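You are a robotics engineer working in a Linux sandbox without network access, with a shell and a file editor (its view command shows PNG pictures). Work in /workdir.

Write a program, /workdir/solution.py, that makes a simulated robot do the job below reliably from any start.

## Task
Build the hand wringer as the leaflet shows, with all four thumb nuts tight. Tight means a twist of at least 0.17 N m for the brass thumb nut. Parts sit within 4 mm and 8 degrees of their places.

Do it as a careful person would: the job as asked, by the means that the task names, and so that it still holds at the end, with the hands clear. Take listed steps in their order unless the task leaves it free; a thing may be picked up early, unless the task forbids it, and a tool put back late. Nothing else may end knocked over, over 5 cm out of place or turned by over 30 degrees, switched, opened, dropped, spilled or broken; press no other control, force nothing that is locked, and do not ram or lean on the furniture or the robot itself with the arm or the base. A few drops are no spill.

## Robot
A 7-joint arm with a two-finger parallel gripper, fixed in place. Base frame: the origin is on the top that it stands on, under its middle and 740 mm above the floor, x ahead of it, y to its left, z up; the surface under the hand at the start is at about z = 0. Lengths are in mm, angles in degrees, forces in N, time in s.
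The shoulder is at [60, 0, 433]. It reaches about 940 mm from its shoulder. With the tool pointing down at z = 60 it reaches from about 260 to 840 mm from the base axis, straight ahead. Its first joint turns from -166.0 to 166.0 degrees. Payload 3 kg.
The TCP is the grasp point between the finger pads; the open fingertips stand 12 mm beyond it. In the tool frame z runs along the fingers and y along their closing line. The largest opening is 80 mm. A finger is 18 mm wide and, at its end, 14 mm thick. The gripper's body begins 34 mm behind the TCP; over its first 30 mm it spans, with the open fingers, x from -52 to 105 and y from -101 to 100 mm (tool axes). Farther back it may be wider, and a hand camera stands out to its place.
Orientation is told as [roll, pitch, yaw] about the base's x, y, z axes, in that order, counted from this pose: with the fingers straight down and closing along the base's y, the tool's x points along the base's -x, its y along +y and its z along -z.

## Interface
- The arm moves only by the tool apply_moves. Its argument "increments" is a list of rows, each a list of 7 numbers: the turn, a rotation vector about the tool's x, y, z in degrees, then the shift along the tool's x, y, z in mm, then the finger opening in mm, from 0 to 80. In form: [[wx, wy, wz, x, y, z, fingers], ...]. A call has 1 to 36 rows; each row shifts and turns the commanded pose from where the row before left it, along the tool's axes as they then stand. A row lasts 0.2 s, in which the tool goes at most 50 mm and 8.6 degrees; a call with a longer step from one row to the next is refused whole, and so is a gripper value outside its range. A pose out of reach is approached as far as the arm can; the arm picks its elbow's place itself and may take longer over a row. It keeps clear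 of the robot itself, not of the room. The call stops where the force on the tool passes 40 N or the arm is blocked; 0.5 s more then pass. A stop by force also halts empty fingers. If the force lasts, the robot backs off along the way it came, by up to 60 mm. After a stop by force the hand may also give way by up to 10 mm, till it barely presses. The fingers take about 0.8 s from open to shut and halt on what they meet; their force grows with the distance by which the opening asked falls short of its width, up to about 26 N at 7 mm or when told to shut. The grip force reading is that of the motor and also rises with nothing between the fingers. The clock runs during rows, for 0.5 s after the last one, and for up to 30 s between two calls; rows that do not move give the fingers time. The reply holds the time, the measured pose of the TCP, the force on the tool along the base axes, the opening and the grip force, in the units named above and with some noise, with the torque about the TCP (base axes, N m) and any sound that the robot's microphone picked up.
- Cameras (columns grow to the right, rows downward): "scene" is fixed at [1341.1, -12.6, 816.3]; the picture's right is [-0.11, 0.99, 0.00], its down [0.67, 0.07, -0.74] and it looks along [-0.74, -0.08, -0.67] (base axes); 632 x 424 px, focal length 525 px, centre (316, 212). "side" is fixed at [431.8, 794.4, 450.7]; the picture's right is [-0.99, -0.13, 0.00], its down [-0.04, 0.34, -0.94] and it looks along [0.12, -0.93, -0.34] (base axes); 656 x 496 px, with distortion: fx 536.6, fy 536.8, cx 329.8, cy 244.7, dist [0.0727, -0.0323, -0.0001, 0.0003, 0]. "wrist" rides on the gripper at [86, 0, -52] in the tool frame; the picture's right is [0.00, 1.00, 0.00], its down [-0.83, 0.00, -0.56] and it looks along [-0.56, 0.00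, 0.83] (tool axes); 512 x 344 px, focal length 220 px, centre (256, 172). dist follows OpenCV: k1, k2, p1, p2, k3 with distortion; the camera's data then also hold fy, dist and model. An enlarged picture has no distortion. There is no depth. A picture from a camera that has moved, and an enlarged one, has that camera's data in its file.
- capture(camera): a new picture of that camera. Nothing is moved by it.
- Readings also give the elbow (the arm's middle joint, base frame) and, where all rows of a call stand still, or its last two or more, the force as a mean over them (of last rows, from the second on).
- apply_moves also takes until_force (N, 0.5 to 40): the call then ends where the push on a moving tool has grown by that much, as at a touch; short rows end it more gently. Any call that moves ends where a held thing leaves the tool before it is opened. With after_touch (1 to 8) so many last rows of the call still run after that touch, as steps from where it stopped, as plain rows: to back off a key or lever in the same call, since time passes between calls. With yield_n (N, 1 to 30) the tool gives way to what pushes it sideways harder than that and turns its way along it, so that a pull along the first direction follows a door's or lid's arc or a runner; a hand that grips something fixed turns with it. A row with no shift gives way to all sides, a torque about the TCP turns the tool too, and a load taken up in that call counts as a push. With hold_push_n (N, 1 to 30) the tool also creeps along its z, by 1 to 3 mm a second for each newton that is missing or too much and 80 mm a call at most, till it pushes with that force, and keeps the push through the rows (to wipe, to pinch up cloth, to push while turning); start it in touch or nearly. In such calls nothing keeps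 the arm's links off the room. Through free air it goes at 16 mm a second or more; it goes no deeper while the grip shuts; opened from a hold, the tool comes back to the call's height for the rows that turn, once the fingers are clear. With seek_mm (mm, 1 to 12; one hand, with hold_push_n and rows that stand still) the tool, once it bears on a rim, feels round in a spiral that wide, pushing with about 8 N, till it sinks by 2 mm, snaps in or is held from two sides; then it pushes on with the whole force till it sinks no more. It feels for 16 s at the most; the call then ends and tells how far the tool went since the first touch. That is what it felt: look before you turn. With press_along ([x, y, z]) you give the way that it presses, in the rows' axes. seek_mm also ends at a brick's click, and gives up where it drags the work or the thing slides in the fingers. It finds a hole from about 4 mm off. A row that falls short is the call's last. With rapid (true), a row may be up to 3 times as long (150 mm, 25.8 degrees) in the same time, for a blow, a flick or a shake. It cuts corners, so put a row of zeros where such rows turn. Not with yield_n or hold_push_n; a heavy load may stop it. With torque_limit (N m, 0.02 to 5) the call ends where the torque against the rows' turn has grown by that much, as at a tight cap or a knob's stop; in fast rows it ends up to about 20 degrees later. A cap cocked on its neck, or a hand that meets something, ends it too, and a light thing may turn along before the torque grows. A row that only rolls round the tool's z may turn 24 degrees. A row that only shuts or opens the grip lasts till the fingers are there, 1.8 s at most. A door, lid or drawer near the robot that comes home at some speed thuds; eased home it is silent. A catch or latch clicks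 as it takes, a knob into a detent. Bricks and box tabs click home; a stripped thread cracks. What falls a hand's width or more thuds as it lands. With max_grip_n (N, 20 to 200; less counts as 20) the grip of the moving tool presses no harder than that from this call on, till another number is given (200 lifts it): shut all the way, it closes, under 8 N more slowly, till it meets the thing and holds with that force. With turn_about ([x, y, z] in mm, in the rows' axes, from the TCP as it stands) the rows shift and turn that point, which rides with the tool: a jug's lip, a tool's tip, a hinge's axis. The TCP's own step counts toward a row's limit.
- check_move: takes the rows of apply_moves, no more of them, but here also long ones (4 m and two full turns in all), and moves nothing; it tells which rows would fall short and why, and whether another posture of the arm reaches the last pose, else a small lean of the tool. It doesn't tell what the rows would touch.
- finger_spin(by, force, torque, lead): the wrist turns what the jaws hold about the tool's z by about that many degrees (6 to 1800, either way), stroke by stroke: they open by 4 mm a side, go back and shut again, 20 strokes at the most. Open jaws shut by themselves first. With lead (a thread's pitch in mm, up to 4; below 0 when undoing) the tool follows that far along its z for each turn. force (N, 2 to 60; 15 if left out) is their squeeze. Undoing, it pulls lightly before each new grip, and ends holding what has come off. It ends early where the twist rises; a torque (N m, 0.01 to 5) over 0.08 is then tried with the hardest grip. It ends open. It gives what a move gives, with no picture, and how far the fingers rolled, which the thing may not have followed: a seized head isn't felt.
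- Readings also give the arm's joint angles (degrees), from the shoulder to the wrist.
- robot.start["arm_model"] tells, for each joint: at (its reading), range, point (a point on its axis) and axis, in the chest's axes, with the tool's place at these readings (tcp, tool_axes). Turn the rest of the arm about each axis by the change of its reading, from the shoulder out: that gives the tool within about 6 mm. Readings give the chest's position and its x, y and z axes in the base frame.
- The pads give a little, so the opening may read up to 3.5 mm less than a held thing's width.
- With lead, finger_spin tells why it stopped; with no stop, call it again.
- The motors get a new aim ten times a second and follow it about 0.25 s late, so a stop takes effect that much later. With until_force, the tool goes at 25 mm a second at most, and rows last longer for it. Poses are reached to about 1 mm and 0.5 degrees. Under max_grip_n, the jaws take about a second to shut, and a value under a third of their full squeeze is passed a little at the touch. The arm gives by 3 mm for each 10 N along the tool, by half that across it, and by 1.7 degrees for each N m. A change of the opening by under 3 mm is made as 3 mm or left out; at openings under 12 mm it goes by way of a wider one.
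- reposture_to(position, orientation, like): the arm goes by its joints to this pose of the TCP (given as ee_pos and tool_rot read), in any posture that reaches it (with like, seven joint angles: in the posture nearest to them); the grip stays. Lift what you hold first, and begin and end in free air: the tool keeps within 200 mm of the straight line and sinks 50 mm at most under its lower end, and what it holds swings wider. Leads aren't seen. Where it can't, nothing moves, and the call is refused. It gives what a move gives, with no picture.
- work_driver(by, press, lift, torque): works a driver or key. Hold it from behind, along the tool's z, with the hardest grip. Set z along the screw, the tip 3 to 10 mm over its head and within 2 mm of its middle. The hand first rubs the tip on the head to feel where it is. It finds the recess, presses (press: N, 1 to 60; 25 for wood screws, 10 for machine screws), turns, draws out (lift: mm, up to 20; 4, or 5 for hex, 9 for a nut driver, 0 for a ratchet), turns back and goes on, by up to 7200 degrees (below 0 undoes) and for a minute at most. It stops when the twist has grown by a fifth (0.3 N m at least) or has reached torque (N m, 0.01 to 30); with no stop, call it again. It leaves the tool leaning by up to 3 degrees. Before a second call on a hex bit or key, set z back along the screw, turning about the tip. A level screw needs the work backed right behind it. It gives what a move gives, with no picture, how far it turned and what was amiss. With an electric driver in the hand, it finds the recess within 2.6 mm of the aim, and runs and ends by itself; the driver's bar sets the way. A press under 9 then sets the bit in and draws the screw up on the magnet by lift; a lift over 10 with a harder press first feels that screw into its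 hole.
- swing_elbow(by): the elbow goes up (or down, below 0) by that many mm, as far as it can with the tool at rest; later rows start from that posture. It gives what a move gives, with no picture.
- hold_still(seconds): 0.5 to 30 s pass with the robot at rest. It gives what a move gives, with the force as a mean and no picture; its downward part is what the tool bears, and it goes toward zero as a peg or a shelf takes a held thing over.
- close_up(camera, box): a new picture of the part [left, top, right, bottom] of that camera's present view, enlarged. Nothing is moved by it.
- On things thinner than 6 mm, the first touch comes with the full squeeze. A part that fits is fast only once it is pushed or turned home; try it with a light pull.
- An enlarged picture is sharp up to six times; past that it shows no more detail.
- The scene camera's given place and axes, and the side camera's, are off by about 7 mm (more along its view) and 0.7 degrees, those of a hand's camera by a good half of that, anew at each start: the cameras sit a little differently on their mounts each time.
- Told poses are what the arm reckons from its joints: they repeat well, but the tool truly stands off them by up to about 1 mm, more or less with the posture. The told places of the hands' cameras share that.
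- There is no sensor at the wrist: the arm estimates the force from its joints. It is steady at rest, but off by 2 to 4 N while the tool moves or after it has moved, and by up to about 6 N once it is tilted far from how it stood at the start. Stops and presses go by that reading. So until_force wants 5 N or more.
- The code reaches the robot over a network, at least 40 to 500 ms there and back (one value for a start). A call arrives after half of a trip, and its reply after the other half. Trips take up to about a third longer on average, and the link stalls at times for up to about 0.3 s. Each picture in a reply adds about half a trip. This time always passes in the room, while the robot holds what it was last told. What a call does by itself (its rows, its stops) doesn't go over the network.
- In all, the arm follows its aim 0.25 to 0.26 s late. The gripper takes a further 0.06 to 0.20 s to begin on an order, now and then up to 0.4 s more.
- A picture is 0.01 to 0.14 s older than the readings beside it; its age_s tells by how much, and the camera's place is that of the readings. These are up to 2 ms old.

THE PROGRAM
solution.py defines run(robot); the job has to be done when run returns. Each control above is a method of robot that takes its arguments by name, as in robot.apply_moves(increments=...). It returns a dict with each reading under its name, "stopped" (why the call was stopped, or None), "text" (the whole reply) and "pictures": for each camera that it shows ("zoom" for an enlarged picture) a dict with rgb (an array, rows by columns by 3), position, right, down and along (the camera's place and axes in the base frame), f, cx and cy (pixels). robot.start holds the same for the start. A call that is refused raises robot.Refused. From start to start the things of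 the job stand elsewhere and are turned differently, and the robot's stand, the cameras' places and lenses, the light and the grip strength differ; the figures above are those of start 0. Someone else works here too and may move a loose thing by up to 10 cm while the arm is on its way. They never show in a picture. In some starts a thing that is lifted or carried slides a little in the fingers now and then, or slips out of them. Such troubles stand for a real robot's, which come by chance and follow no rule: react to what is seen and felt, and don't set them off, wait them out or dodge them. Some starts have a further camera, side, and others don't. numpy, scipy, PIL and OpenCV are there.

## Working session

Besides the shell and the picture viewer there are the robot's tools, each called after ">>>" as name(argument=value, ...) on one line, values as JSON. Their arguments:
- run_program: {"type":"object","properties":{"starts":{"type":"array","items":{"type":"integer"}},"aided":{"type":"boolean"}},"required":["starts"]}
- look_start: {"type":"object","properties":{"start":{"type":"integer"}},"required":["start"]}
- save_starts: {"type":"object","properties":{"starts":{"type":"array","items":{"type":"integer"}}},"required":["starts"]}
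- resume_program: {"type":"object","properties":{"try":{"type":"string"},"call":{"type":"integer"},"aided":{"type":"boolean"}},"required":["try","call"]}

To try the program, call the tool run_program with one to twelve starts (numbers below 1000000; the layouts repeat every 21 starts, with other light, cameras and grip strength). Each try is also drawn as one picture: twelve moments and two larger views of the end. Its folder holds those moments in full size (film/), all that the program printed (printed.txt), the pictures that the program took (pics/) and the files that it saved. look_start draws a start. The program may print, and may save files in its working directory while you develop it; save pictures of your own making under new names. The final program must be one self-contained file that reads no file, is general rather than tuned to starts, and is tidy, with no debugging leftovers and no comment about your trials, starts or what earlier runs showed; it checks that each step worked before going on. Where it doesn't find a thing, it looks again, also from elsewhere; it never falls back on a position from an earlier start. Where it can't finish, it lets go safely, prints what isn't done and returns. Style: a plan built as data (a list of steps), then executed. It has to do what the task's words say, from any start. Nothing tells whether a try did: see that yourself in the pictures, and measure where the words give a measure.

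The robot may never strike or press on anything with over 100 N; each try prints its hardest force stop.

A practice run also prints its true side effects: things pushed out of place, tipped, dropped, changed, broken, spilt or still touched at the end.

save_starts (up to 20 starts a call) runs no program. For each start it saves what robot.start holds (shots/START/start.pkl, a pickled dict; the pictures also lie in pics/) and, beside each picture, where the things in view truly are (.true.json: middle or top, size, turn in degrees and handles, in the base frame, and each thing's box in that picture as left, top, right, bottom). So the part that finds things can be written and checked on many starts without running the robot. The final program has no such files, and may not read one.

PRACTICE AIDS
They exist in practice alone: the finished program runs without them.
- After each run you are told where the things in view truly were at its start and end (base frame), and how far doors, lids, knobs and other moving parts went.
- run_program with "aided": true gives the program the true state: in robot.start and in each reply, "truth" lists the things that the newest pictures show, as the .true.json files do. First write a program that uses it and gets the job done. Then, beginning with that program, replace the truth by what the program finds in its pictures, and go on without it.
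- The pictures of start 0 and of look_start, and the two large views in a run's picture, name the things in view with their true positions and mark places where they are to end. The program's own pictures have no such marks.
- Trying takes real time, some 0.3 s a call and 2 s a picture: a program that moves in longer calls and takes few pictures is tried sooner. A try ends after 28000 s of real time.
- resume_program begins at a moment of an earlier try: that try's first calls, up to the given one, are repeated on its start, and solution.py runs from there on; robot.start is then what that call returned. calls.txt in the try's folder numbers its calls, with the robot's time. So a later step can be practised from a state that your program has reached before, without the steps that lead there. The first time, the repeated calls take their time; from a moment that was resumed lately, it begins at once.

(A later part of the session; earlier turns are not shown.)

```bash
cd /workdir; cat src/10_geometry.py src/20_parts.py
```

```text
"""Builds the hand wringer that the leaflet shows.

Every part is a small model of boxes and rods. The models are fitted to the wrist camera's pictures to
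find the parts, on the table and in the jaws, and they keep the arm's moves clear of everything.
"""
import contextlib
import functools
import itertools
from dataclasses import dataclass
from typing import NamedTuple

import cv2
import numpy as np
from scipy.spatial import ConvexHull
from scipy.spatial.transform import Rotation

# ---------------------------------------------------------------- poses (4 x 4, mm and degrees)

X, Y, Z = np.eye(3)
DOWN = np.diag([-1.0, 1.0, -1.0])


def spin(vector):
    """The rotation matrix of a rotation vector in degrees."""
    return cv2.Rodrigues(np.radians(np.asarray(vector, float)))[0]


def spin_of(matrix):
    return Rotation.from_matrix(matrix[:3, :3]).as_rotvec(degrees=True)


def pose(at=(0, 0, 0), turn=None):
    T = np.eye(4)
    T[:3, 3] = at
    if turn is not None:
        T[:3, :3] = turn
    return T


def flat(x, y, z=0.0, yaw=0.0):
    return pose((x, y, z), spin(yaw * Z))


def twist(v):
    return pose(v[:3], spin(v[3:6]))


def inverse(T):
    return pose(-T[:3, :3].T @ T[:3, 3], T[:3, :3].T)


def carry(T, points):
    return np.asarray(points, float) @ T[:3, :3].T + T[:3, 3]


def shifted(T, by):
    return pose(T[:3, 3] + by, T[:3, :3])


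def yaw_of(T):
    return np.degrees(np.arctan2(T[1, 0], T[0, 0]))


def levelled(T, z):
    return flat(T[0, 3], T[1, 3], z, yaw_of(T))


def wrap(angle, period=360.0):
    return (angle + period / 2) % period - period / 2


def apart(A, B):
    """The distance and the angle between two poses."""
    return np.linalg.norm(A[:3, 3] - B[:3, 3]), np.linalg.norm(spin_of(inverse(A) @ B))


def between(A, B, share):
    return pose(A[:3, 3] + share * (B[:3, 3] - A[:3, 3]), A[:3, :3] @ spin(share * spin_of(inverse(A) @ B)))


class Shape:
    """A body made of boxes and rods, with the edges that a camera can see on it."""

    def __init__(self, step=1.5):
        self.step = step
        self.boxes, self.rods, self.outlined = [], [], []
        self.points, self.tangents = np.zeros((0, 3)), np.zeros((0, 3))

    def _add(self, points, tangents):
        self.points = np.vstack([self.points, points])
        self.tangents = np.vstack([self.tangents, np.broadcast_to(tangents, points.shape)])

    def _along(self, a, b):
        length = np.linalg.norm(b - a)
        count = int(np.clip(length / self.step, 1, 10 + length / (4 * self.step)))
        return a + np.outer((np.arange(count) + 0.75) / (count + 0.5), b - a), (b - a) / length

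    def line(self, a, b):
        self._add(*self._along(np.array(a, float), np.array(b, float)))

    def rectangle(self, x0, x1, y0, y1, z):
        corners = [(x0, y0, z), (x1, y0, z), (x1, y1, z), (x0, y1, z)]
        for k in range(4):
            self.line(corners[k - 1], corners[k])

    def circle(self, centre, radius, axis=2):
        angle = np.linspace(0, 2 * np.pi, max(16, int(2 * np.pi * radius / self.step)), endpoint=False)
        u, v = np.eye(3)[(axis + 1) % 3], np.eye(3)[(axis + 2) % 3]
        cos, sin = np.cos(angle)[:, None], np.sin(angle)[:, None]
        self._add(np.array(centre) + radius * (cos * u + sin * v), cos * v - sin * u)

    def box(self, xs, ys, zs, top=False, uprights=False):
        self.boxes.append(np.sort([xs, ys, zs], axis=1).T.astype(float))
        if top:
            self.rectangle(*xs, *ys, zs[1])
        if uprights:
            for x in xs:
                for y in ys:
                    self.line((x, y, zs[0]), (x, y, zs[1]))

    def bar(self, xs, ys, zs, inset, drop):
        """A box whose upper and lower edges are chamfered."""
        (x0, x1), (y0, y1) = sorted(xs), sorted(ys)
        self.box(xs, ys, (zs[0] + drop, zs[1] - drop), top=True, uprights=True)
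        self.box((x0 + inset, x1 - inset), (y0 + inset, y1 - inset), zs, top=True)
        self.rectangle(x0, x1, y0, y1, zs[0] + drop)

    def rod(self, start, axis, length, radius, outline=True):
        """A cylinder that runs from start along one of the body's axes."""
        rod = (np.array(start, float) + min(length, 0) * np.eye(3)[axis], axis, abs(length), radius)
        self.rods.append(rod)
        if outline:
            self.outlined.append(rod)

    def skin(self):
        """Points spread over the body's surfaces."""
        def spread(low, high):
            return np.linspace(low, high, int(np.clip((high - low) / 3.5 + 2, 2, 36)))

        points = []
        for low, high in self.boxes:
            grid = np.stack(np.meshgrid(*map(spread, low, high)), -1).reshape(-1, 3)
            points.append(grid[((grid == low) | (grid == high)).any(1)])
        for start, axis, length, radius in self.rods:
            u, v, w = np.roll(np.eye(3), -axis - 1, 0)
            angle = spread(0, 2 * np.pi * radius)[:, None] / radius
            ring = radius * (np.cos(angle) * u + np.sin(angle) * v)
            points += [start + ring + h * w for h in spread(0, length)]
            points += [start + ring / 2 + h * w for h in (0, length)]
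        return np.vstack(points)

    def hull(self):
        """The points at which the body stands out farthest."""
        return self.skin[ConvexHull(self.skin).vertices]

    def face(self):
        """Some points of the upper surface, away from its rim."""
        points = self.skin[np.random.default_rng(0).permutation(len(self.skin))[:600]]
        return (points[self.distance(points + 2 * Z) > 1.0][:60] * (0.85, 0.85, 1))

    def corners(self):
        """The corners of the box round the whole body."""
        return np.array(list(itertools.product(*zip(self.skin.min(0), self.skin.max(0)))))

    def edges(self, eye):
        """Edge points and their directions, with the outlines of the rods as seen from eye."""
        points, tangents = [self.points], [self.tangents]
        for start, axis, length, radius in self.outlined:
            e = np.eye(3)[axis]
            u = (eye - start) * (1 - e)
            distance = max(np.linalg.norm(u), 1e-6)
            cos = min(radius / distance, 1.0)
            for side in (-1, 1):
                a = start + radius / distance * (cos * u + side * np.sqrt(1 - cos * cos) * np.cross(e, u))
                line, tangent = self._along(a, a + length * e)
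                points.append(line)
                tangents.append(np.broadcast_to(tangent, line.shape))
        return np.vstack(points), np.vstack(tangents)

    def hides(self, points, eye, slack=0.25):
        """Which of the points this body covers, seen from eye; both in the body's frame."""
        way = eye - points
        way = np.where(np.abs(way) < 1e-9, 1e-9, way)
        hidden = np.zeros(len(points), bool)
        for low, high in self.boxes:
            a, b = (low + slack - points) / way, (high - slack - points) / way
            hidden |= np.maximum(np.minimum(a, b).max(1), 0) < np.minimum(np.maximum(a, b).min(1), 1)
        for start, axis, length, radius in self.rods:
            across = np.arange(3) != axis
            p, w = (points - start)[:, across], way[:, across]
            ww, pw = (w * w).sum(1), (p * w).sum(1)
            square = pw * pw - ww * ((p * p).sum(1) - (radius - slack) ** 2)
            root = np.sqrt(np.maximum(square, 0))
            a = (start[axis] + slack - points[:, axis]) / way[:, axis]
            b = a + (length - 2 * slack) / way[:, axis]
            enter = np.maximum(np.maximum(np.minimum(a, b), (-pw - root) / ww), 0)
            hidden |= (square > 0) & (enter < np.minimum(np.minimum(np.maximum(a, b), (root - pw) / ww), 1))
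        return hidden

    def solids(self):
        """Boxes and rods alike: the order of their axes, their middles, their half sizes and their radii."""
        solids = [((0, 1, 2), (low + high) / 2, (high - low) / 2, 0) for low, high in self.boxes]
        for start, axis, length, radius in self.rods:
            order = np.roll((0, 1, 2), -axis - 1)
            solids.append((order, start[order] + length / 2 * Z, length / 2 * Z, radius))
        order, *sizes = map(np.array, zip(*solids))
        return order.T, *(size.T[..., None].astype(np.float32) for size in sizes)

    def distance(self, points):
        """The signed distance of each point from the body."""
        def join(a, b):
            return np.sqrt(np.maximum(a, 0) ** 2 + np.maximum(b, 0) ** 2) + np.minimum(np.maximum(a, b), 0)

        order, middles, halves, radii = self.solids
        u, v, w = np.abs(points.T.astype(np.float32)[order] - middles) - halves
        return join(join(u, v) - radii, w).min(0)

    def patches(self):
        """The skin in patches that reach 14 mm from their middles: the middles, and the patch of each point."""
        cells, patch = np.unique(np.round(self.skin / 16), axis=0, return_inverse=True)
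        return 16 * cells, patch.ravel()

    def gap(self, other, place, most):
        """How far another body at this place in the body's frame keeps from it, up to most."""
        corners = carry(place, other.corners)
        if (corners.max(0) < self.corners[0] - most).any() or (corners.min(0) > self.corners[-1] + most).any():
            return most
        middles, patch = other.patches
        rough = self.distance(carry(place, middles))
        near = rough - 14 < min(most, rough.min() + 14)
        return self.distance(carry(place, other.skin[near[patch]])).min(initial=most)


# ---------------------------------------------------------------- the parts, the hand and the furniture

SIDES = (-1, 1)
STUD_TOP = 150.0
ROLLER_PITCH = 72.0


def frame_shape():
    s = Shape(2.0)
    s.box((-132, 132), (-75, 75), (0, 8))
    s.box((-130, 130), (-73, 73), (8, 10))
    s.rectangle(-131.7, 131.7, -74.7, 74.7, 8.6)
    for a in SIDES:
        s.box((a * 105, a * 119), (-12.4, 12.4), (10, 20), top=True)
        s.line((a * 105, -34, 10), (a * 105, 34, 10))
        s.box((-40, 40), (a * 28.5, a * 32.5), (10, 14))
        s.box((a * 92.5, a * 96.5), (-15, 15), (10, 14))
        for b in SIDES:
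            s.box((a * 105, a * 119), (b * 12.4, b * 34), (10, 122), top=True, uprights=True)
            s.box((a * 106.7, a * 117.3), (b * 14.1, b * 32.3), (121, 125.2), top=True)
            s.rod((a * 112, b * 25, 125.2), 2, 22.8, 3.0)
            s.rod((a * 112, b * 25, 147), 2, 3, 2.0, outline=False)
            s.circle((a * 112, b * 25, STUD_TOP), 2.0)
            s.rod((a * 70, b * 54, 10), 2, 38, 8.1)
            s.circle((a * 70, b * 54, 48), 8.1)
            s.rod((a * 70, b * 54, 48), 2, 7, 3.5)
            s.rod((a * 70, b * 54, 54), 2, 3, 2.6, outline=False)
            s.circle((a * 70, b * 54, 57), 2.6)
    return s


def tray_shape():
    s = Shape(2.0)
    s.box((-90, 90), (-26, 26), (0, 3))
    for a in SIDES:
        s.box((a * 89, a * 92), (-26, 26), (1.5, 13))
        s.box((-90, 90), (a * 25, a * 28), (1.5, 13))
        for x, y, z in ((91.7, 27.7, 13.3), (89.2, 25.2, 13.6), (91.7, 27.7, 1.0)):
            s.line((a * x, -21, z), (a * x, 21, z))
            s.line((-85, a * y, z), (85, a * y, z))
    return s


def block_shape(upper):
    s = Shape(1.0)
    s.bar((-7.45, 7.45), (-12, 12), (0, 14), 0.45, 0.7)
    for a in SIDES:
        s.bar((a * 7.45, a * 11.4), (-17, 17), (3, 14) if upper else (0, 11), 0.45, 0.7)
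    if upper:
        s.rod((0, 0, 14), 2, 6.5, 2.95)
        s.circle((0, 0, 22), 2.25)
    return s


def roller_shape(crank):
    s = Shape(2.0)
    s.rod((-96, 0, 0), 0, 192, 18)
    for a in SIDES:
        s.circle((a * 96, 0, 0), 18, axis=0)
        for start, end, radius in ((97, 104, 14), (104, 118.5, 12)):
            s.rod((a * start, 0, 0), 0, a * (end - start), radius)
            s.circle((a * end, 0, 0), radius, axis=0)
    if crank:
        s.rod((119, 0, 0), 0, 21, 5)
        s.rod((142, 0, 0), 0, 4, 36)
        s.rod((148, 0, -26), 0, 28, 7, outline=False)
        for x, radius in ((140, 34), (142, 36), (146, 36)):
            s.circle((x, 0, 0), radius, axis=0)
    return s


def ring_shape(radius, height, chamfer, hole):
    s = Shape(1.0)
    s.rod((0, 0, chamfer), 2, height - 2 * chamfer, radius)
    s.rod((0, 0, 0), 2, height, radius - chamfer, outline=False)
    for r, z in ((radius, chamfer), (radius, height - chamfer), (radius - chamfer, height), (hole, height)):
        s.circle((0, 0, z), r)
    return s


def plate_shape(x, y, holes, radius):
    s = Shape(1.5)
    s.box((-x, x), (-y, y), (0.3, 9.9), top=True, uprights=True)
    s.rectangle(-x, x, -y, y, 0.3)
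    for a in SIDES:
        s.circle((*(a * np.array(holes)), 10), radius)
    return s


def rack_shape():
    s = Shape()
    s.box((-64, 64), (-8, 8), (0, 12))
    for a in SIDES:
        s.box((a * 64, a * 76), (-62, 62), (0, 22))
        for y in (-62, -17, 10, 55):
            s.box((a * 64, a * 76), (y, y + 7), (22, 35))
    return s


def leaflet_shape():
    """A leaning sheet on a prop; y runs back from its lower edge."""
    s = Shape(5.0)
    corners = [(-210, 0, 2), (210, 0, 2), (210, 151, 263), (-210, 151, 263)]
    for k in range(4):
        s.line(corners[k - 1], corners[k])
    for y in range(0, 150, 10):
        s.box((-210, 210), (y + 10, y + 22), (1.74 * y, 1.74 * y + 17))
    s.box((-210, 210), (150, 165), (0, 260))
    return s


def stand_shape():
    """The robot's own foot and column."""
    s = Shape()
    s.box((-190, 149), (-130, 216), (66, 101))
    s.box((-100, 132), (-95, 95), (101, 125))
    for x, z, length, radius in ((0, 0, 12, 122), (0, 12, 54, 110), (60, 101, 140, 72), (60, 241, 260, 64)):
        s.rod((x, 0, z), 2, length, radius, outline=False)
    return s


@functools.cache
def hand_shape(opening, whole=True):
    """The gripper in the tool's frame: its fingers alone, or whole with the camera and the wrist."""
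    s = Shape()
    for a in SIDES:
        for inner, outer, z0, z1 in ((0, 14, -6, 12), (8, 18, -10, -5), (10, 21, -14, -10), (12, 24, -18, -14),
                                     (14, 26.5, -34, -18)):
            s.box((-9, 9), (a * (opening / 2 + inner), a * (opening / 2 + outer)), (z0, z1))
    if whole:
        for xs, half, zs in (((-19, 19), 101, (-48, -34)), ((-25, 25), 103, (-140, -48)), ((-32, 32), 35, (-100, -62)),
                             ((-53, -31), 16, (-93, -56)), ((24, 80), 8, (-106, -68)),
                             ((74, 106), 16, (-64, -43)), ((78, 118), 16, (-90, -58))):
            s.box(xs, (-half, half), zs)
        s.rod((0, 0, -100), 2, -180, 50, outline=False)
    return s


@dataclass(eq=False)
class Grip:
    """The tool's pose in a part's frame, and the same without its roll about the part's x."""
    tool: np.ndarray
    upright: np.ndarray
    width: float
    pitch: float
    cost: float


def grips(width, yaws, tips, pitches=(0, 15, -15, 30, 40, 48, 55), shifts=(0,), rolls=(0,), cost=0.0):
    """Ways to hold a part, the first of each choice being the best.

    The finger tips stand at the height tips; pitch raises the camera's side, and shift moves the
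    jaws toward that side.
    """
    found = []
    for yaw, pitch, shift, roll in itertools.product(yaws, pitches, shifts, rolls):
        height = tips + 12 * np.cos(np.radians(pitch)) + 9 * abs(np.sin(np.radians(pitch)))
        tool = flat(0, 0, 0, yaw) @ pose((-shift, 0, height), DOWN @ spin(pitch * Y))
        found.append(Grip(twist((0, 0, 0, roll, 0, 0)) @ tool, tool, width, pitch,
                          cost + abs(pitch - pitches[0]) + abs(shift - shifts[0]) + 2 * abs(roll)))
    return found


@dataclass(eq=False)
class Kind:
    """period is the turn after which a part looks the same (0 if round); it lies at the height rest."""
    name: str
    shape: Shape
    colour: tuple = ()
    period: float = 180
    grips: tuple = ()
    rest: float = 0.0

    @property
    def size(self):
        return np.ptp(self.shape.corners, axis=0).max()


# Colours beside the table's: the ranges of log(red / green), log(green / blue) and log(green).
GREEN = ((-3, -0.15), (0.02, 1), (-3, 0.3))
BLUE = ((-3, -0.2), (-2, -0.12), (-2, 0.5))
RED = ((0.55, 3), (-0.4, 0.4), (-3, 0.5))
BRASS = ((-0.1, 0.55), (0.42, 3), (-2, 2))
BLACK = ((-0.13, 0.13), (-0.15, 0.2), (-4, -0.55))
WOOD = ((0.02, 0.25), (0.15, 0.42), (-0.1, 1))
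WHITE = ((-0.08, 0.08), (-0.1, 0.12), (0.2, 2))
CREAM = ((-0.08, 0.1), (0.07, 0.28), (0.05, 2))

ALONG, ACROSS, ROUND = (0, 180), (90, -90), range(0, 360, 15)
LEANS = (0, 6, -6, 11, -11)

FRAME = Kind("frame", frame_shape(), GREEN)
RACK = Kind("rack", rack_shape())
LEAFLET = Kind("leaflet", leaflet_shape(), period=360)
STAND = Kind("stand", stand_shape())
TRAY = Kind("drip tray", tray_shape(), WHITE, 180, grips(56, ALONG, 4.5, (20, 30, 10, 42), (0, 10, 27, -15, -28, -45, -65)))
LOWER_BLOCK = Kind("lower block", block_shape(False), BRASS, 180,
                   grips(22.8, ACROSS, 2.5) + grips(34, ALONG, 2.5, cost=20))
UPPER_BLOCK = Kind("upper block", block_shape(True), BLACK, 180,
                   grips(22.8, ACROSS, 6.5) + grips(34, ALONG, 4.5, cost=20))
CRANK_ROLLER = Kind("crank roller", roller_shape(True), CREAM, 360,
                    grips(36, (180,), -10, (25, 12, 35), (18, 3, 33), LEANS)
                    + grips(36, (0,), -10, (25, 12, 35), (-18, -3, -33), LEANS), 40)
TOP_ROLLER = Kind("top roller", roller_shape(False), BLUE, 180, grips(36, ALONG, -10, (25, 12, 35), (0, 20, -20), LEANS), 40)
BUFFER = Kind("rubber buffer", ring_shape(9.48, 16, 1.2, 4.46), RED, 0, grips(19, ROUND, 3.5))
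YOKE = Kind("yoke", plate_shape(8.85, 35.9, (0, 25), 3.7), GREEN, 180,
            grips(18, ACROSS, 2.5) + grips(18, ACROSS, 2.5, shifts=(24, -24), cost=60) + grips(72, ALONG, 2.5, cost=60))
NUT = Kind("thumb nut", ring_shape(11.8, 14, 0.8, 3.45), BRASS, 0, grips(23.5, ROUND, 3.5))
BOARD = Kind("feed board", plate_shape(94.8, 18.85, (70, 0), 4.1), WOOD, 180,
             grips(38, ALONG, 3.5, (0, 15), (0, 15, -15, 35, -35)))
ROLLERS = (CRANK_ROLLER, TOP_ROLLER)
HAULS = grips(36, ALONG, -10, (0, 20, -15, 35), (0, 25, -25, 48, -48, 89, -89), (0, 7, -7, 14, -14))  # on the top roller, to draw the rack


@dataclass(eq=False)
class Thing:
    """A thing at its place; seat is its place on the frame, once it is built in."""
    kind: Kind
    place: np.ndarray
    seat: np.ndarray = None


@dataclass
class Load:
    """A thing in the jaws, its pose in the tool's frame, and where it lay."""
    thing: Thing
    in_hand: np.ndarray
    grip: Grip = None
    origin: np.ndarray = None


class Setback(Exception):
    """A step went otherwise than planned."""
```

```bash
cd /workdir; cat src/30_vision.py src/40_arm.py
```

```text
# ---------------------------------------------------------------- fitting shapes to pictures

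def in_sight(points, eye, bodies):
    """Which of the points none of the bodies (shapes and their places) hides from the eye."""
    seen = np.ones(len(points), bool)
    for shape, place in bodies:
        into = inverse(place)
        local, local_eye = carry(into, points), carry(into, eye)
        near = seen & ((np.maximum(local, local_eye) > shape.corners[0]) & (np.minimum(local, local_eye) < shape.corners[-1])).all(1)
        if near.any():
            seen[near] = ~shape.hides(local[near], local_eye)
    return seen


class View:
    """A picture and its camera; mount is the correction to the camera's told place."""

    def __init__(self, picture, mount=np.eye(4)):
        self.rgb = np.asarray(picture["rgb"])
        self.f, self.centre = picture["f"], np.array([picture["cx"], picture["cy"]]) - 0.5
        axes = np.array([picture["right"], picture["down"], picture["along"]], float).T
        self.told = pose(picture["position"], Rotation.from_matrix(axes).as_matrix())
        self.camera = self.told @ mount
        self.size = np.array(self.rgb.shape[1::-1])
        self.tone = cv2.GaussianBlur(np.sqrt(self.rgb.astype(np.float32) + 6), (0, 0), 0.8)
        self.grain = 1.5 * np.median(np.linalg.norm(self.tone[:, 2:] - self.tone[:, :-2], axis=2)) / 2 + 0.02
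        self.covers = []

    def pixels(self, points):
        """Pixels of points given in the camera's frame."""
        return self.centre + self.f * points[..., :2] / np.maximum(points[..., 2:], 1.0)

    def project(self, points):
        return self.pixels(carry(inverse(self.camera), points))

    def on_level(self, pixels, z):
        """Where the rays through these pixels meet the level z."""
        flat_rays = (np.asarray(pixels, float) - self.centre) / self.f
        rays = np.concatenate([flat_rays, np.ones_like(flat_rays[..., :1])], -1) @ self.camera[:3, :3].T
        return self.camera[:3, 3] + rays * (z - self.camera[2, 3]) / np.minimum(rays[..., 2:], -1e-3)

    def inside(self, pixels, margin=0):
        return ((pixels >= margin) & (pixels <= self.size - 1 - margin)).all(-1)

    def hues(self):
        """log(red / green), log(green / blue) and log(green) of each pixel."""
        red, green, blue = cv2.split(np.log(cv2.GaussianBlur(self.rgb.astype(np.float32), (0, 0), 0.7) + 8))
        return cv2.merge([red - green, green - blue, green])

    def likeness(self, colour, table):
        """How much each pixel looks like a colour, from 0 to 1, where the table has these hues."""
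        low, high = np.array(colour, np.float32).T + np.float32(table)
        return np.clip(0.5 + (np.minimum(self.hues - low, high - self.hues) / np.float32([0.06, 0.06, 0.2])).min(2), 0, 1)

    def sample(self, image, pixels):
        pixels = pixels.astype(np.float32)
        return cv2.remap(image, pixels[..., 0], pixels[..., 1], cv2.INTER_LINEAR, borderMode=cv2.BORDER_REPLICATE)

    def cover(self, bodies):
        """Names the bodies (shapes and their places) that may hide what is looked for."""
        self.covers = []
        for shape, place in bodies:
            pixels = self.project(carry(place, shape.corners))
            if (pixels.max(0) > 0).all() and (pixels.min(0) < self.size).all():
                self.covers.append((shape, place))

    def outline(self, shape, to_camera, margin=3):
        """The edge points of a shape that are in sight, their pixels and the edges' normals there."""
        eye = inverse(to_camera)[:3, 3]
        points, tangents = shape.edges(eye)
        seen = carry(to_camera, points)
        pixels = self.pixels(seen)
        along = self.pixels(carry(to_camera, points + 0.1 * tangents)) - pixels
        length = np.linalg.norm(along, axis=1)
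        keep = self.inside(pixels, margin) & (seen[:, 2] > 20) & (length > 0.02 * self.f / np.abs(seen[:, 2]))
        keep[keep] = ~shape.hides(points[keep], eye)
        keep[keep] = in_sight(carry(self.camera, seen[keep]), self.camera[:3, 3], self.covers)
        along = along[keep] / length[keep, None]
        return points[keep], pixels[keep], np.stack([-along[:, 1], along[:, 0]], 1)

    def profiles(self, pixels, normals, reach):
        """How sharply the picture changes across each edge point, from -reach to reach pixels beside it."""
        steps = np.arange(-reach - 1, reach + 2)[None, :, None]
        along = np.stack([normals[:, 1], -normals[:, 0]], 1)
        strip = sum(self.sample(self.tone, (pixels + k * along)[:, None] + steps * normals[:, None]) for k in (-1.5, 0, 1.5))
        return np.linalg.norm(strip[:, 2:] - strip[:, :-2], axis=2) / (6 * self.grain)

    def ridges(self, pixels, normals, reach):
        """The candidates for an edge beside each point: their offsets and their weights, from 0 to 1."""
        g = self.profiles(pixels, normals, reach + 3)
        left, middle, right = g[:, 2:-4], g[:, 3:-3], g[:, 4:-2]
        peak = (middle >= left) & (middle > right)
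        offsets = np.arange(-reach, reach + 1) + peak * 0.5 * (right - left) / np.maximum(2 * middle - left - right, 1e-6)
        height = np.maximum(middle - 0.7 * np.minimum(g[:, :-6], g[:, 6:]), 0) ** 2
        return offsets, peak * height / (height + 4.0)

    def edge_maps(self, scale):
        """For each of eight directions, how much like an edge across it the picture is, shrunk by scale."""
        tone = cv2.resize(self.tone, None, fx=1 / scale, fy=1 / scale, interpolation=cv2.INTER_AREA)
        gx, gy = (cv2.Sobel(tone, cv2.CV_32F, *order, scale=1 / 8) for order in ((1, 0), (0, 1)))
        slopes = np.array([np.linalg.norm(gx * np.cos(a) + gy * np.sin(a), axis=2) for a in np.arange(8) * np.pi / 8])
        square = np.maximum(slopes - 1.5 * np.roll(slopes, 4, 0), 0) ** 2
        maps = (square / (square + max(0.25, 2 * self.grain / scale) ** 2)).astype(np.float32)
        return np.pad([cv2.GaussianBlur(m, (0, 0), 0.7) for m in maps], ((0, 0), (1, 1), (1, 1)))

    def silhouette(self, shape, place, margin=0):
        """Which pixels the hull of a shape takes up, widened by margin pixels."""
        mask = np.zeros(self.rgb.shape[:2], np.uint8)
        outline = cv2.convexHull(np.clip(self.project(carry(place, shape.hull)), -5000, 5000).astype(np.int32))
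        cv2.fillPoly(mask, [outline], 1)
        cv2.polylines(mask, [outline], True, 1, 2 * margin + 1)
        return mask > 0


def grid(spans, step):
    """All shifts up to the spans, step apart."""
    return np.stack(np.meshgrid(*(step * np.arange(-int(s / step), int(s / step) + 1) for s in spans)), -1).reshape(-1, len(spans))


def search(shape, view, places, shifts, step, fill=None, keep=3):
    """The places, each moved by any of the shifts (step mm apart), at which the shape lies best on edges.

    fill tells for each pixel how much it looks like the shape's own surface.
    """
    into = inverse(view.camera)
    scale = max(1.0, 0.6 * step * view.f / carry(into, places[0][:3, 3])[2])
    maps = view.edge_maps(scale)
    limit = np.array(maps.shape[:0:-1]) - 1
    moves = (shifts @ into[:3, :3].T).astype(np.float32)[:, None]
    found = []
    for place in places:
        points, _, normals = view.outline(shape, into @ place, margin=-len(view.rgb) / 2)
        if len(points) < 8:
            continue
        chosen = np.linspace(0, len(points) - 1, min(len(points), 140)).astype(int)
        bins = np.round(np.arctan2(normals[chosen, 1], normals[chosen, 0]) * 8 / np.pi).astype(int) % 8
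        pixels = view.pixels(carry(into @ place, points[chosen]).astype(np.float32) + moves)
        cells = np.clip((pixels + 0.5) / scale + 1, 0, limit).astype(int)
        scores = maps[bins, cells[..., 1], cells[..., 0]].mean(1)
        if fill is not None:
            pixels = view.pixels(carry(into @ place, shape.face).astype(np.float32) + moves)
            scores += view.sample(fill, pixels).mean(1)
        found += [(scores[k], shifted(place, shifts[k])) for k in np.argsort(scores)[-12:]]
    best = []
    for _, place in sorted(found, key=lambda pair: -pair[0]):
        if len(best) < keep and all(np.abs(carry(place - other, shape.corners)).max() > 2.1 * step for other in best):
            best.append(place)
    return best


def adjust(shape, views, to_camera, sigma, reach):
    """Finds the parameters x, near 0 as sigma tells, with which the shape lies on the edges in the views.

    to_camera(x, k) gives the shape's pose in the camera of view k, up to reach mm off at first.
    Returns x and the share of the shape's edges that were found.
    """
    sigma = np.asarray(sigma, float)
    x = np.zeros(len(sigma))
    found = count = 0
    for blur in np.r_[reach / 2 * 0.65 ** np.arange(7), 0, 0]:
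        normal, pull = np.diag(1 / sigma ** 2), -x / sigma ** 2
        found = count = 0
        for k, view in enumerate(views):
            into = to_camera(x, k)
            points, pixels, normals = view.outline(shape, into)
            if len(points) < 4:
                continue
            width = np.clip(blur * view.f / carry(into, points)[:, 2], 0.9, 12)
            offsets, weights = view.ridges(pixels, normals, int(2.5 * width.max()) + 1)
            found += (weights * (np.abs(offsets) < 1.5)).max(1).sum()
            count += len(points)
            weights = weights * np.exp(-0.5 * (offsets / width[:, None]) ** 2)
            total = weights.sum(1)
            miss = (weights * offsets).sum(1) / (total + 1e-6)
            trust = total / (total + 0.3) / (1.0 + width) ** 2
            J = np.stack([((view.pixels(carry(to_camera(x + step, k), points)) - pixels) * normals).sum(1) * 100
                          for step in 0.01 * np.eye(len(x))], 1)
            normal += J.T @ (J * trust[:, None])
            pull += J.T @ (miss * trust)
        x += np.linalg.solve(normal, pull)
    return x, found / (count + 10)


# ---------------------------------------------------------------- the arm

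class Arm:
    """The arm's kinematics, its readings and its moves."""

    def __init__(self, robot):
        self.robot = robot
        model, start = robot.start["arm_model"], robot.start
        chest = pose(start["chest position"], np.array(start["chest axes"], float).T)
        self.at, self.points = np.array(model["at"], float), carry(chest, model["point"])
        self.axes = np.array(model["axis"], float) @ chest[:3, :3].T
        self.axes /= np.linalg.norm(self.axes, axis=1, keepdims=True)
        self.end = chest @ pose(model["tcp"], Rotation.from_matrix(np.array(model["tool_axes"], float).T).as_matrix())
        self.low, self.high = np.array(model["range"], float).T + [[2], [-2]]
        self.low[3], self.low[4], self.high[4] = 35, -100, 100
        self.opening = 80.0
        self.read(start)

    def read(self, reply):
        self.tool = pose(reply["ee_pos"], Rotation.from_euler("xyz", reply["tool_rot"], degrees=True).as_matrix() @ DOWN)
        self.joints, self.width = np.array(reply["joint angles"], float), reply["width"]
        self.reply = reply
        return reply["stopped"]

    def forward(self, joints):
        """The tool's pose at these joint angles, and a point and the direction of each joint's axis."""
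        turn, shift = np.eye(3), np.zeros(3)
        points, axes = np.zeros((7, 3)), np.zeros((7, 3))
        for k in range(7):
            points[k], axes[k] = turn @ self.points[k] + shift, turn @ self.axes[k]
            turn = turn @ spin(self.axes[k] * (joints[k] - self.at[k]))
            shift = points[k] - turn @ self.points[k]
        return pose(shift, turn) @ self.end, points, axes

    def solve(self, goal, joints):
        """Joint angles near the given ones that reach the goal with the elbow upright, or None."""
        def error(q):
            tool, points, axes = self.forward(q)
            turn = cv2.Rodrigues(goal[:3, :3] @ tool[:3, :3].T)[0].ravel()
            jacobian = np.radians(np.vstack([np.cross(axes, tool[:3, 3] - points).T, 300 * axes.T]))
            return np.r_[goal[:3, 3] - tool[:3, 3], 300 * turn], jacobian

        q, damping, stiffness = np.clip(joints, self.low, self.high), 0.3, np.array([1, 1, 1, 1, 4, 1, 1.0])
        q[0], q[2] = q[0] + q[2] * np.cos(np.radians(q[1])), 0
        miss, jacobian = error(q)
        for _ in range(40):
            if miss @ miss < 0.01:
                return q
            free = np.array([1, 1, 0, 1, 1, 1, 1.0])
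            for _ in range(3):
                J = jacobian * free
                step = np.linalg.solve(J.T @ J + np.diag(damping * stiffness), J.T @ miss)
                stuck = ((q <= self.low) & (step < 0)) | ((q >= self.high) & (step > 0))
                if not stuck.any():
                    break
                free[stuck] = 0
            trial = np.clip(q + step * min(1, 25 / (np.abs(step).max() + 1e-9)), self.low, self.high)
            new_miss, new_jacobian = error(trial)
            if new_miss @ new_miss < 0.99 * miss @ miss:
                q, miss, jacobian, damping = trial, new_miss, new_jacobian, max(damping / 4, 1e-3)
            elif damping > 100:
                break
            else:
                damping *= 20
        return None

    def posture(self, goal):
        """Joint angles that reach the goal with the elbow upright, or None."""
        wrist = carry(goal, (0, 0, -207)) - self.points[0]
        bearing = np.degrees(np.arctan2(wrist[1], wrist[0]))
        middle = (self.low[6] + self.high[6]) / 2
        roll = middle + wrap(bearing - np.degrees(np.arctan2(-goal[0, 1], goal[1, 1])) - middle)
        return self.solve(goal, np.array([bearing, 25, 0, 115, 0, 40, roll]))

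    def at_ease(self, joints):
        """Whether every joint has some play left."""
        return np.minimum(joints - self.low, self.high - joints).min() > 5

    def balls(self, joints):
        """The centres of balls of LINK_RADIUS that cover the elbow and the forearm."""
        _, points, axes = self.forward(joints)
        forearm = [points[4] - along * axes[4] for along in (0, 70, 140, 210, 280)]
        return np.array([points[3], points[5] + 55 * axes[5], points[5] - 55 * axes[5], *forearm])

    def height(self, joints):
        """How high the elbow or the forearm stands."""
        return self.balls(joints)[:, 2].max()

    def slide(self, goal, mm=40.0, opening=None, **options):
        """Moves the tool straight to the goal, mm a row; returns why it was stopped, if it was."""
        self.opening = self.opening if opening is None else float(opening)
        distance, angle = apart(self.tool, goal)
        count = int(max(distance / mm, angle / min(8, mm / 3))) + 1
        poses = [between(self.tool, goal, k / count) for k in range(count + 1)]
        steps = [inverse(a) @ b for a, b in zip(poses, poses[1:])]
        rows = [[*spin_of(step).tolist(), *step[:3, 3].tolist(), self.opening] for step in steps]
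        for k in range(0, count, 36):
            if self.read(self.robot.apply_moves(increments=rows[k:k + 36], **options)):
                break
        return self.reply["stopped"]

    def swing(self, joints):
        """Moves to a posture by the joints; returns why it was stopped, if it was."""
        goal = self.forward(joints)[0]
        angles = Rotation.from_matrix(goal[:3, :3] @ DOWN).as_euler("xyz", degrees=True)
        try:
            return self.read(self.robot.reposture_to(position=goal[:3, 3].tolist(), orientation=angles.tolist(),
                                                     like=joints.tolist()))
        except self.robot.Refused as refusal:
            return str(refusal)

    def settle(self):
        self.read(self.robot.hold_still(seconds=0.5))

    def jaws(self, opening):
        self.opening = float(opening)
        self.read(self.robot.apply_moves(increments=[[0, 0, 0, 0, 0, 0, self.opening]]))


# ---------------------------------------------------------------- what stands where, and ways between

LINK_RADIUS = 66.0
HEADROOM = 785.0  # the elbow stays this low, for the shelf over the bench
WALL = 260.0


class Scene:
    """The things that are known, and how far the arm keeps from them."""

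    def __init__(self, arm, things):
        self.arm, self.things = arm, list(things)

    def all_of(self, kind):
        return [thing for thing in self.things if thing.kind is kind]

    @property
    def frame(self):
        return self.all_of(FRAME)[0]

    def loose(self, kind):
        return [thing for thing in self.all_of(kind) if thing.seat is None]

    def add(self, thing):
        """Notes a thing; the rack lies under the two rollers, with its y toward the top roller."""
        self.things.append(thing)
        rollers = [roller for kind in ROLLERS for roller in self.loose(kind)]
        if len(rollers) == 2 and not self.all_of(RACK):
            crank, top = (roller.place for roller in rollers)
            side = np.sign((inverse(top) @ crank)[1, 3])
            self.things.append(Thing(RACK, levelled(top @ flat(0, side * ROLLER_PITCH / 2, 0, 90 + 90 * side), 0)))

    def move_frame(self, place):
        self.frame.place = place
        for thing in self.things:
            if thing.seat is not None:
                thing.place = place @ thing.seat

    def gap(self, shape, place, skip=(), table=True):
        """How far a body keeps from the things and from the table, up to 30 mm."""
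        gap = min(30.0, carry(place, shape.hull)[:, 2].min()) if table else 30.0
        into = inverse(place)
        for thing in self.things:
            if thing not in skip and gap > -1:
                gap = shape.gap(thing.kind.shape, into @ thing.place, gap)
        return gap

    def elbow_room(self, joints):
        """How far the elbow and the forearm keep from the stand, the leaflet and the wall behind it."""
        balls = self.arm.balls(joints)
        gaps = [STAND.shape.distance(balls[1:5]).min() + 12]
        for leaflet in self.all_of(LEAFLET):
            points = carry(inverse(leaflet.place), balls)
            gaps += [LEAFLET.shape.distance(points).min(), WALL - points[:, 1].max()]
        return min(gaps) - LINK_RADIUS

    def clearance(self, joints, opening, load=None):
        """How far the arm, the hand and the load keep from everything."""
        tool, skip = self.arm.forward(joints)[0], [load.thing] if load else []
        gap = min(self.elbow_room(joints), self.gap(hand_shape(round(opening)), tool, skip))
        return min(gap, self.gap(load.thing.kind.shape, tool @ load.in_hand, skip)) if load else gap

    def climb(self, joints, height, room):
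        """Postures on a way of straight lines from this one up to the height, or None; room tells a posture's clearance."""
        arm = self.arm
        tool = arm.forward(joints)[0]
        outward = (tool[:3, 3] - arm.points[0]) * (1, 1, 0)
        outward /= np.linalg.norm(outward)
        rise, wanted = (height - tool[2, 3]) * Z, min(10, room(joints) - 1)
        bends = [(), (rise / 3,), (rise * 2 / 3,), (-60 * tool[:3, 2],), (40 * outward,), (80 * outward,)]
        for bend, out in itertools.product(bends, (0, 40, 80, 130)):
            corners, postures = [tool, *(shifted(tool, shift) for shift in (*bend, rise + out * outward))], [joints]
            for a, b in zip(corners, corners[1:]):
                count, q = int(apart(a, b)[0] / 12) + 1, postures[-1]
                for k in range(count):
                    q = arm.solve(between(a, b, (k + 1) / count), q)
                    if q is None or room(q) < wanted:
                        break
                else:
                    postures.append(q)
                    continue
                break
            else:
                return postures
        return None

    def route(self, goal, opening, load=None):
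        """A way to the goal posture: postures to slide up through, and postures to swing to and slide down through."""
        arm = self.arm

        def room(joints):
            return self.clearance(joints, opening, load)

        @functools.cache
        def column(end, height):
            joints = (arm.joints, goal)[end]
            if not height:
                return [joints] if room(joints) > 14 else None
            return self.climb(joints, height, room) if arm.forward(joints)[0][2, 3] < height - 20 else None

        def swing_is_free(a, b):
            floor = min(arm.forward(a)[0][2, 3], arm.forward(b)[0][2, 3]) - 40
            count = int(np.abs((b - a) * (1, 1, 1, 1, 0.6, 0.6, 0.4)).max() / 1.5) + 2
            ends = np.array([room(a), room(b)])
            for share in sorted(np.arange(1, count) / count, key=lambda s: abs(s - 0.5)):
                joints = a + share * (b - a)
                wanted = min(22, (ends - 2 + count * np.array([share, 1 - share])).min())
                if arm.forward(joints)[0][2, 3] < floor or arm.height(joints) > HEADROOM + 4 or room(joints) < wanted:
                    return False
            return True

        for heights in sorted(itertools.product((0, 215, 290, 370), repeat=2), key=lambda pair: (max(pair), sum(pair))):
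            up, down = column(0, heights[0]), column(1, heights[1])
            if up and down and swing_is_free(up[-1], down[-1]):
                return up[1:], down[::-1]
        return None
```

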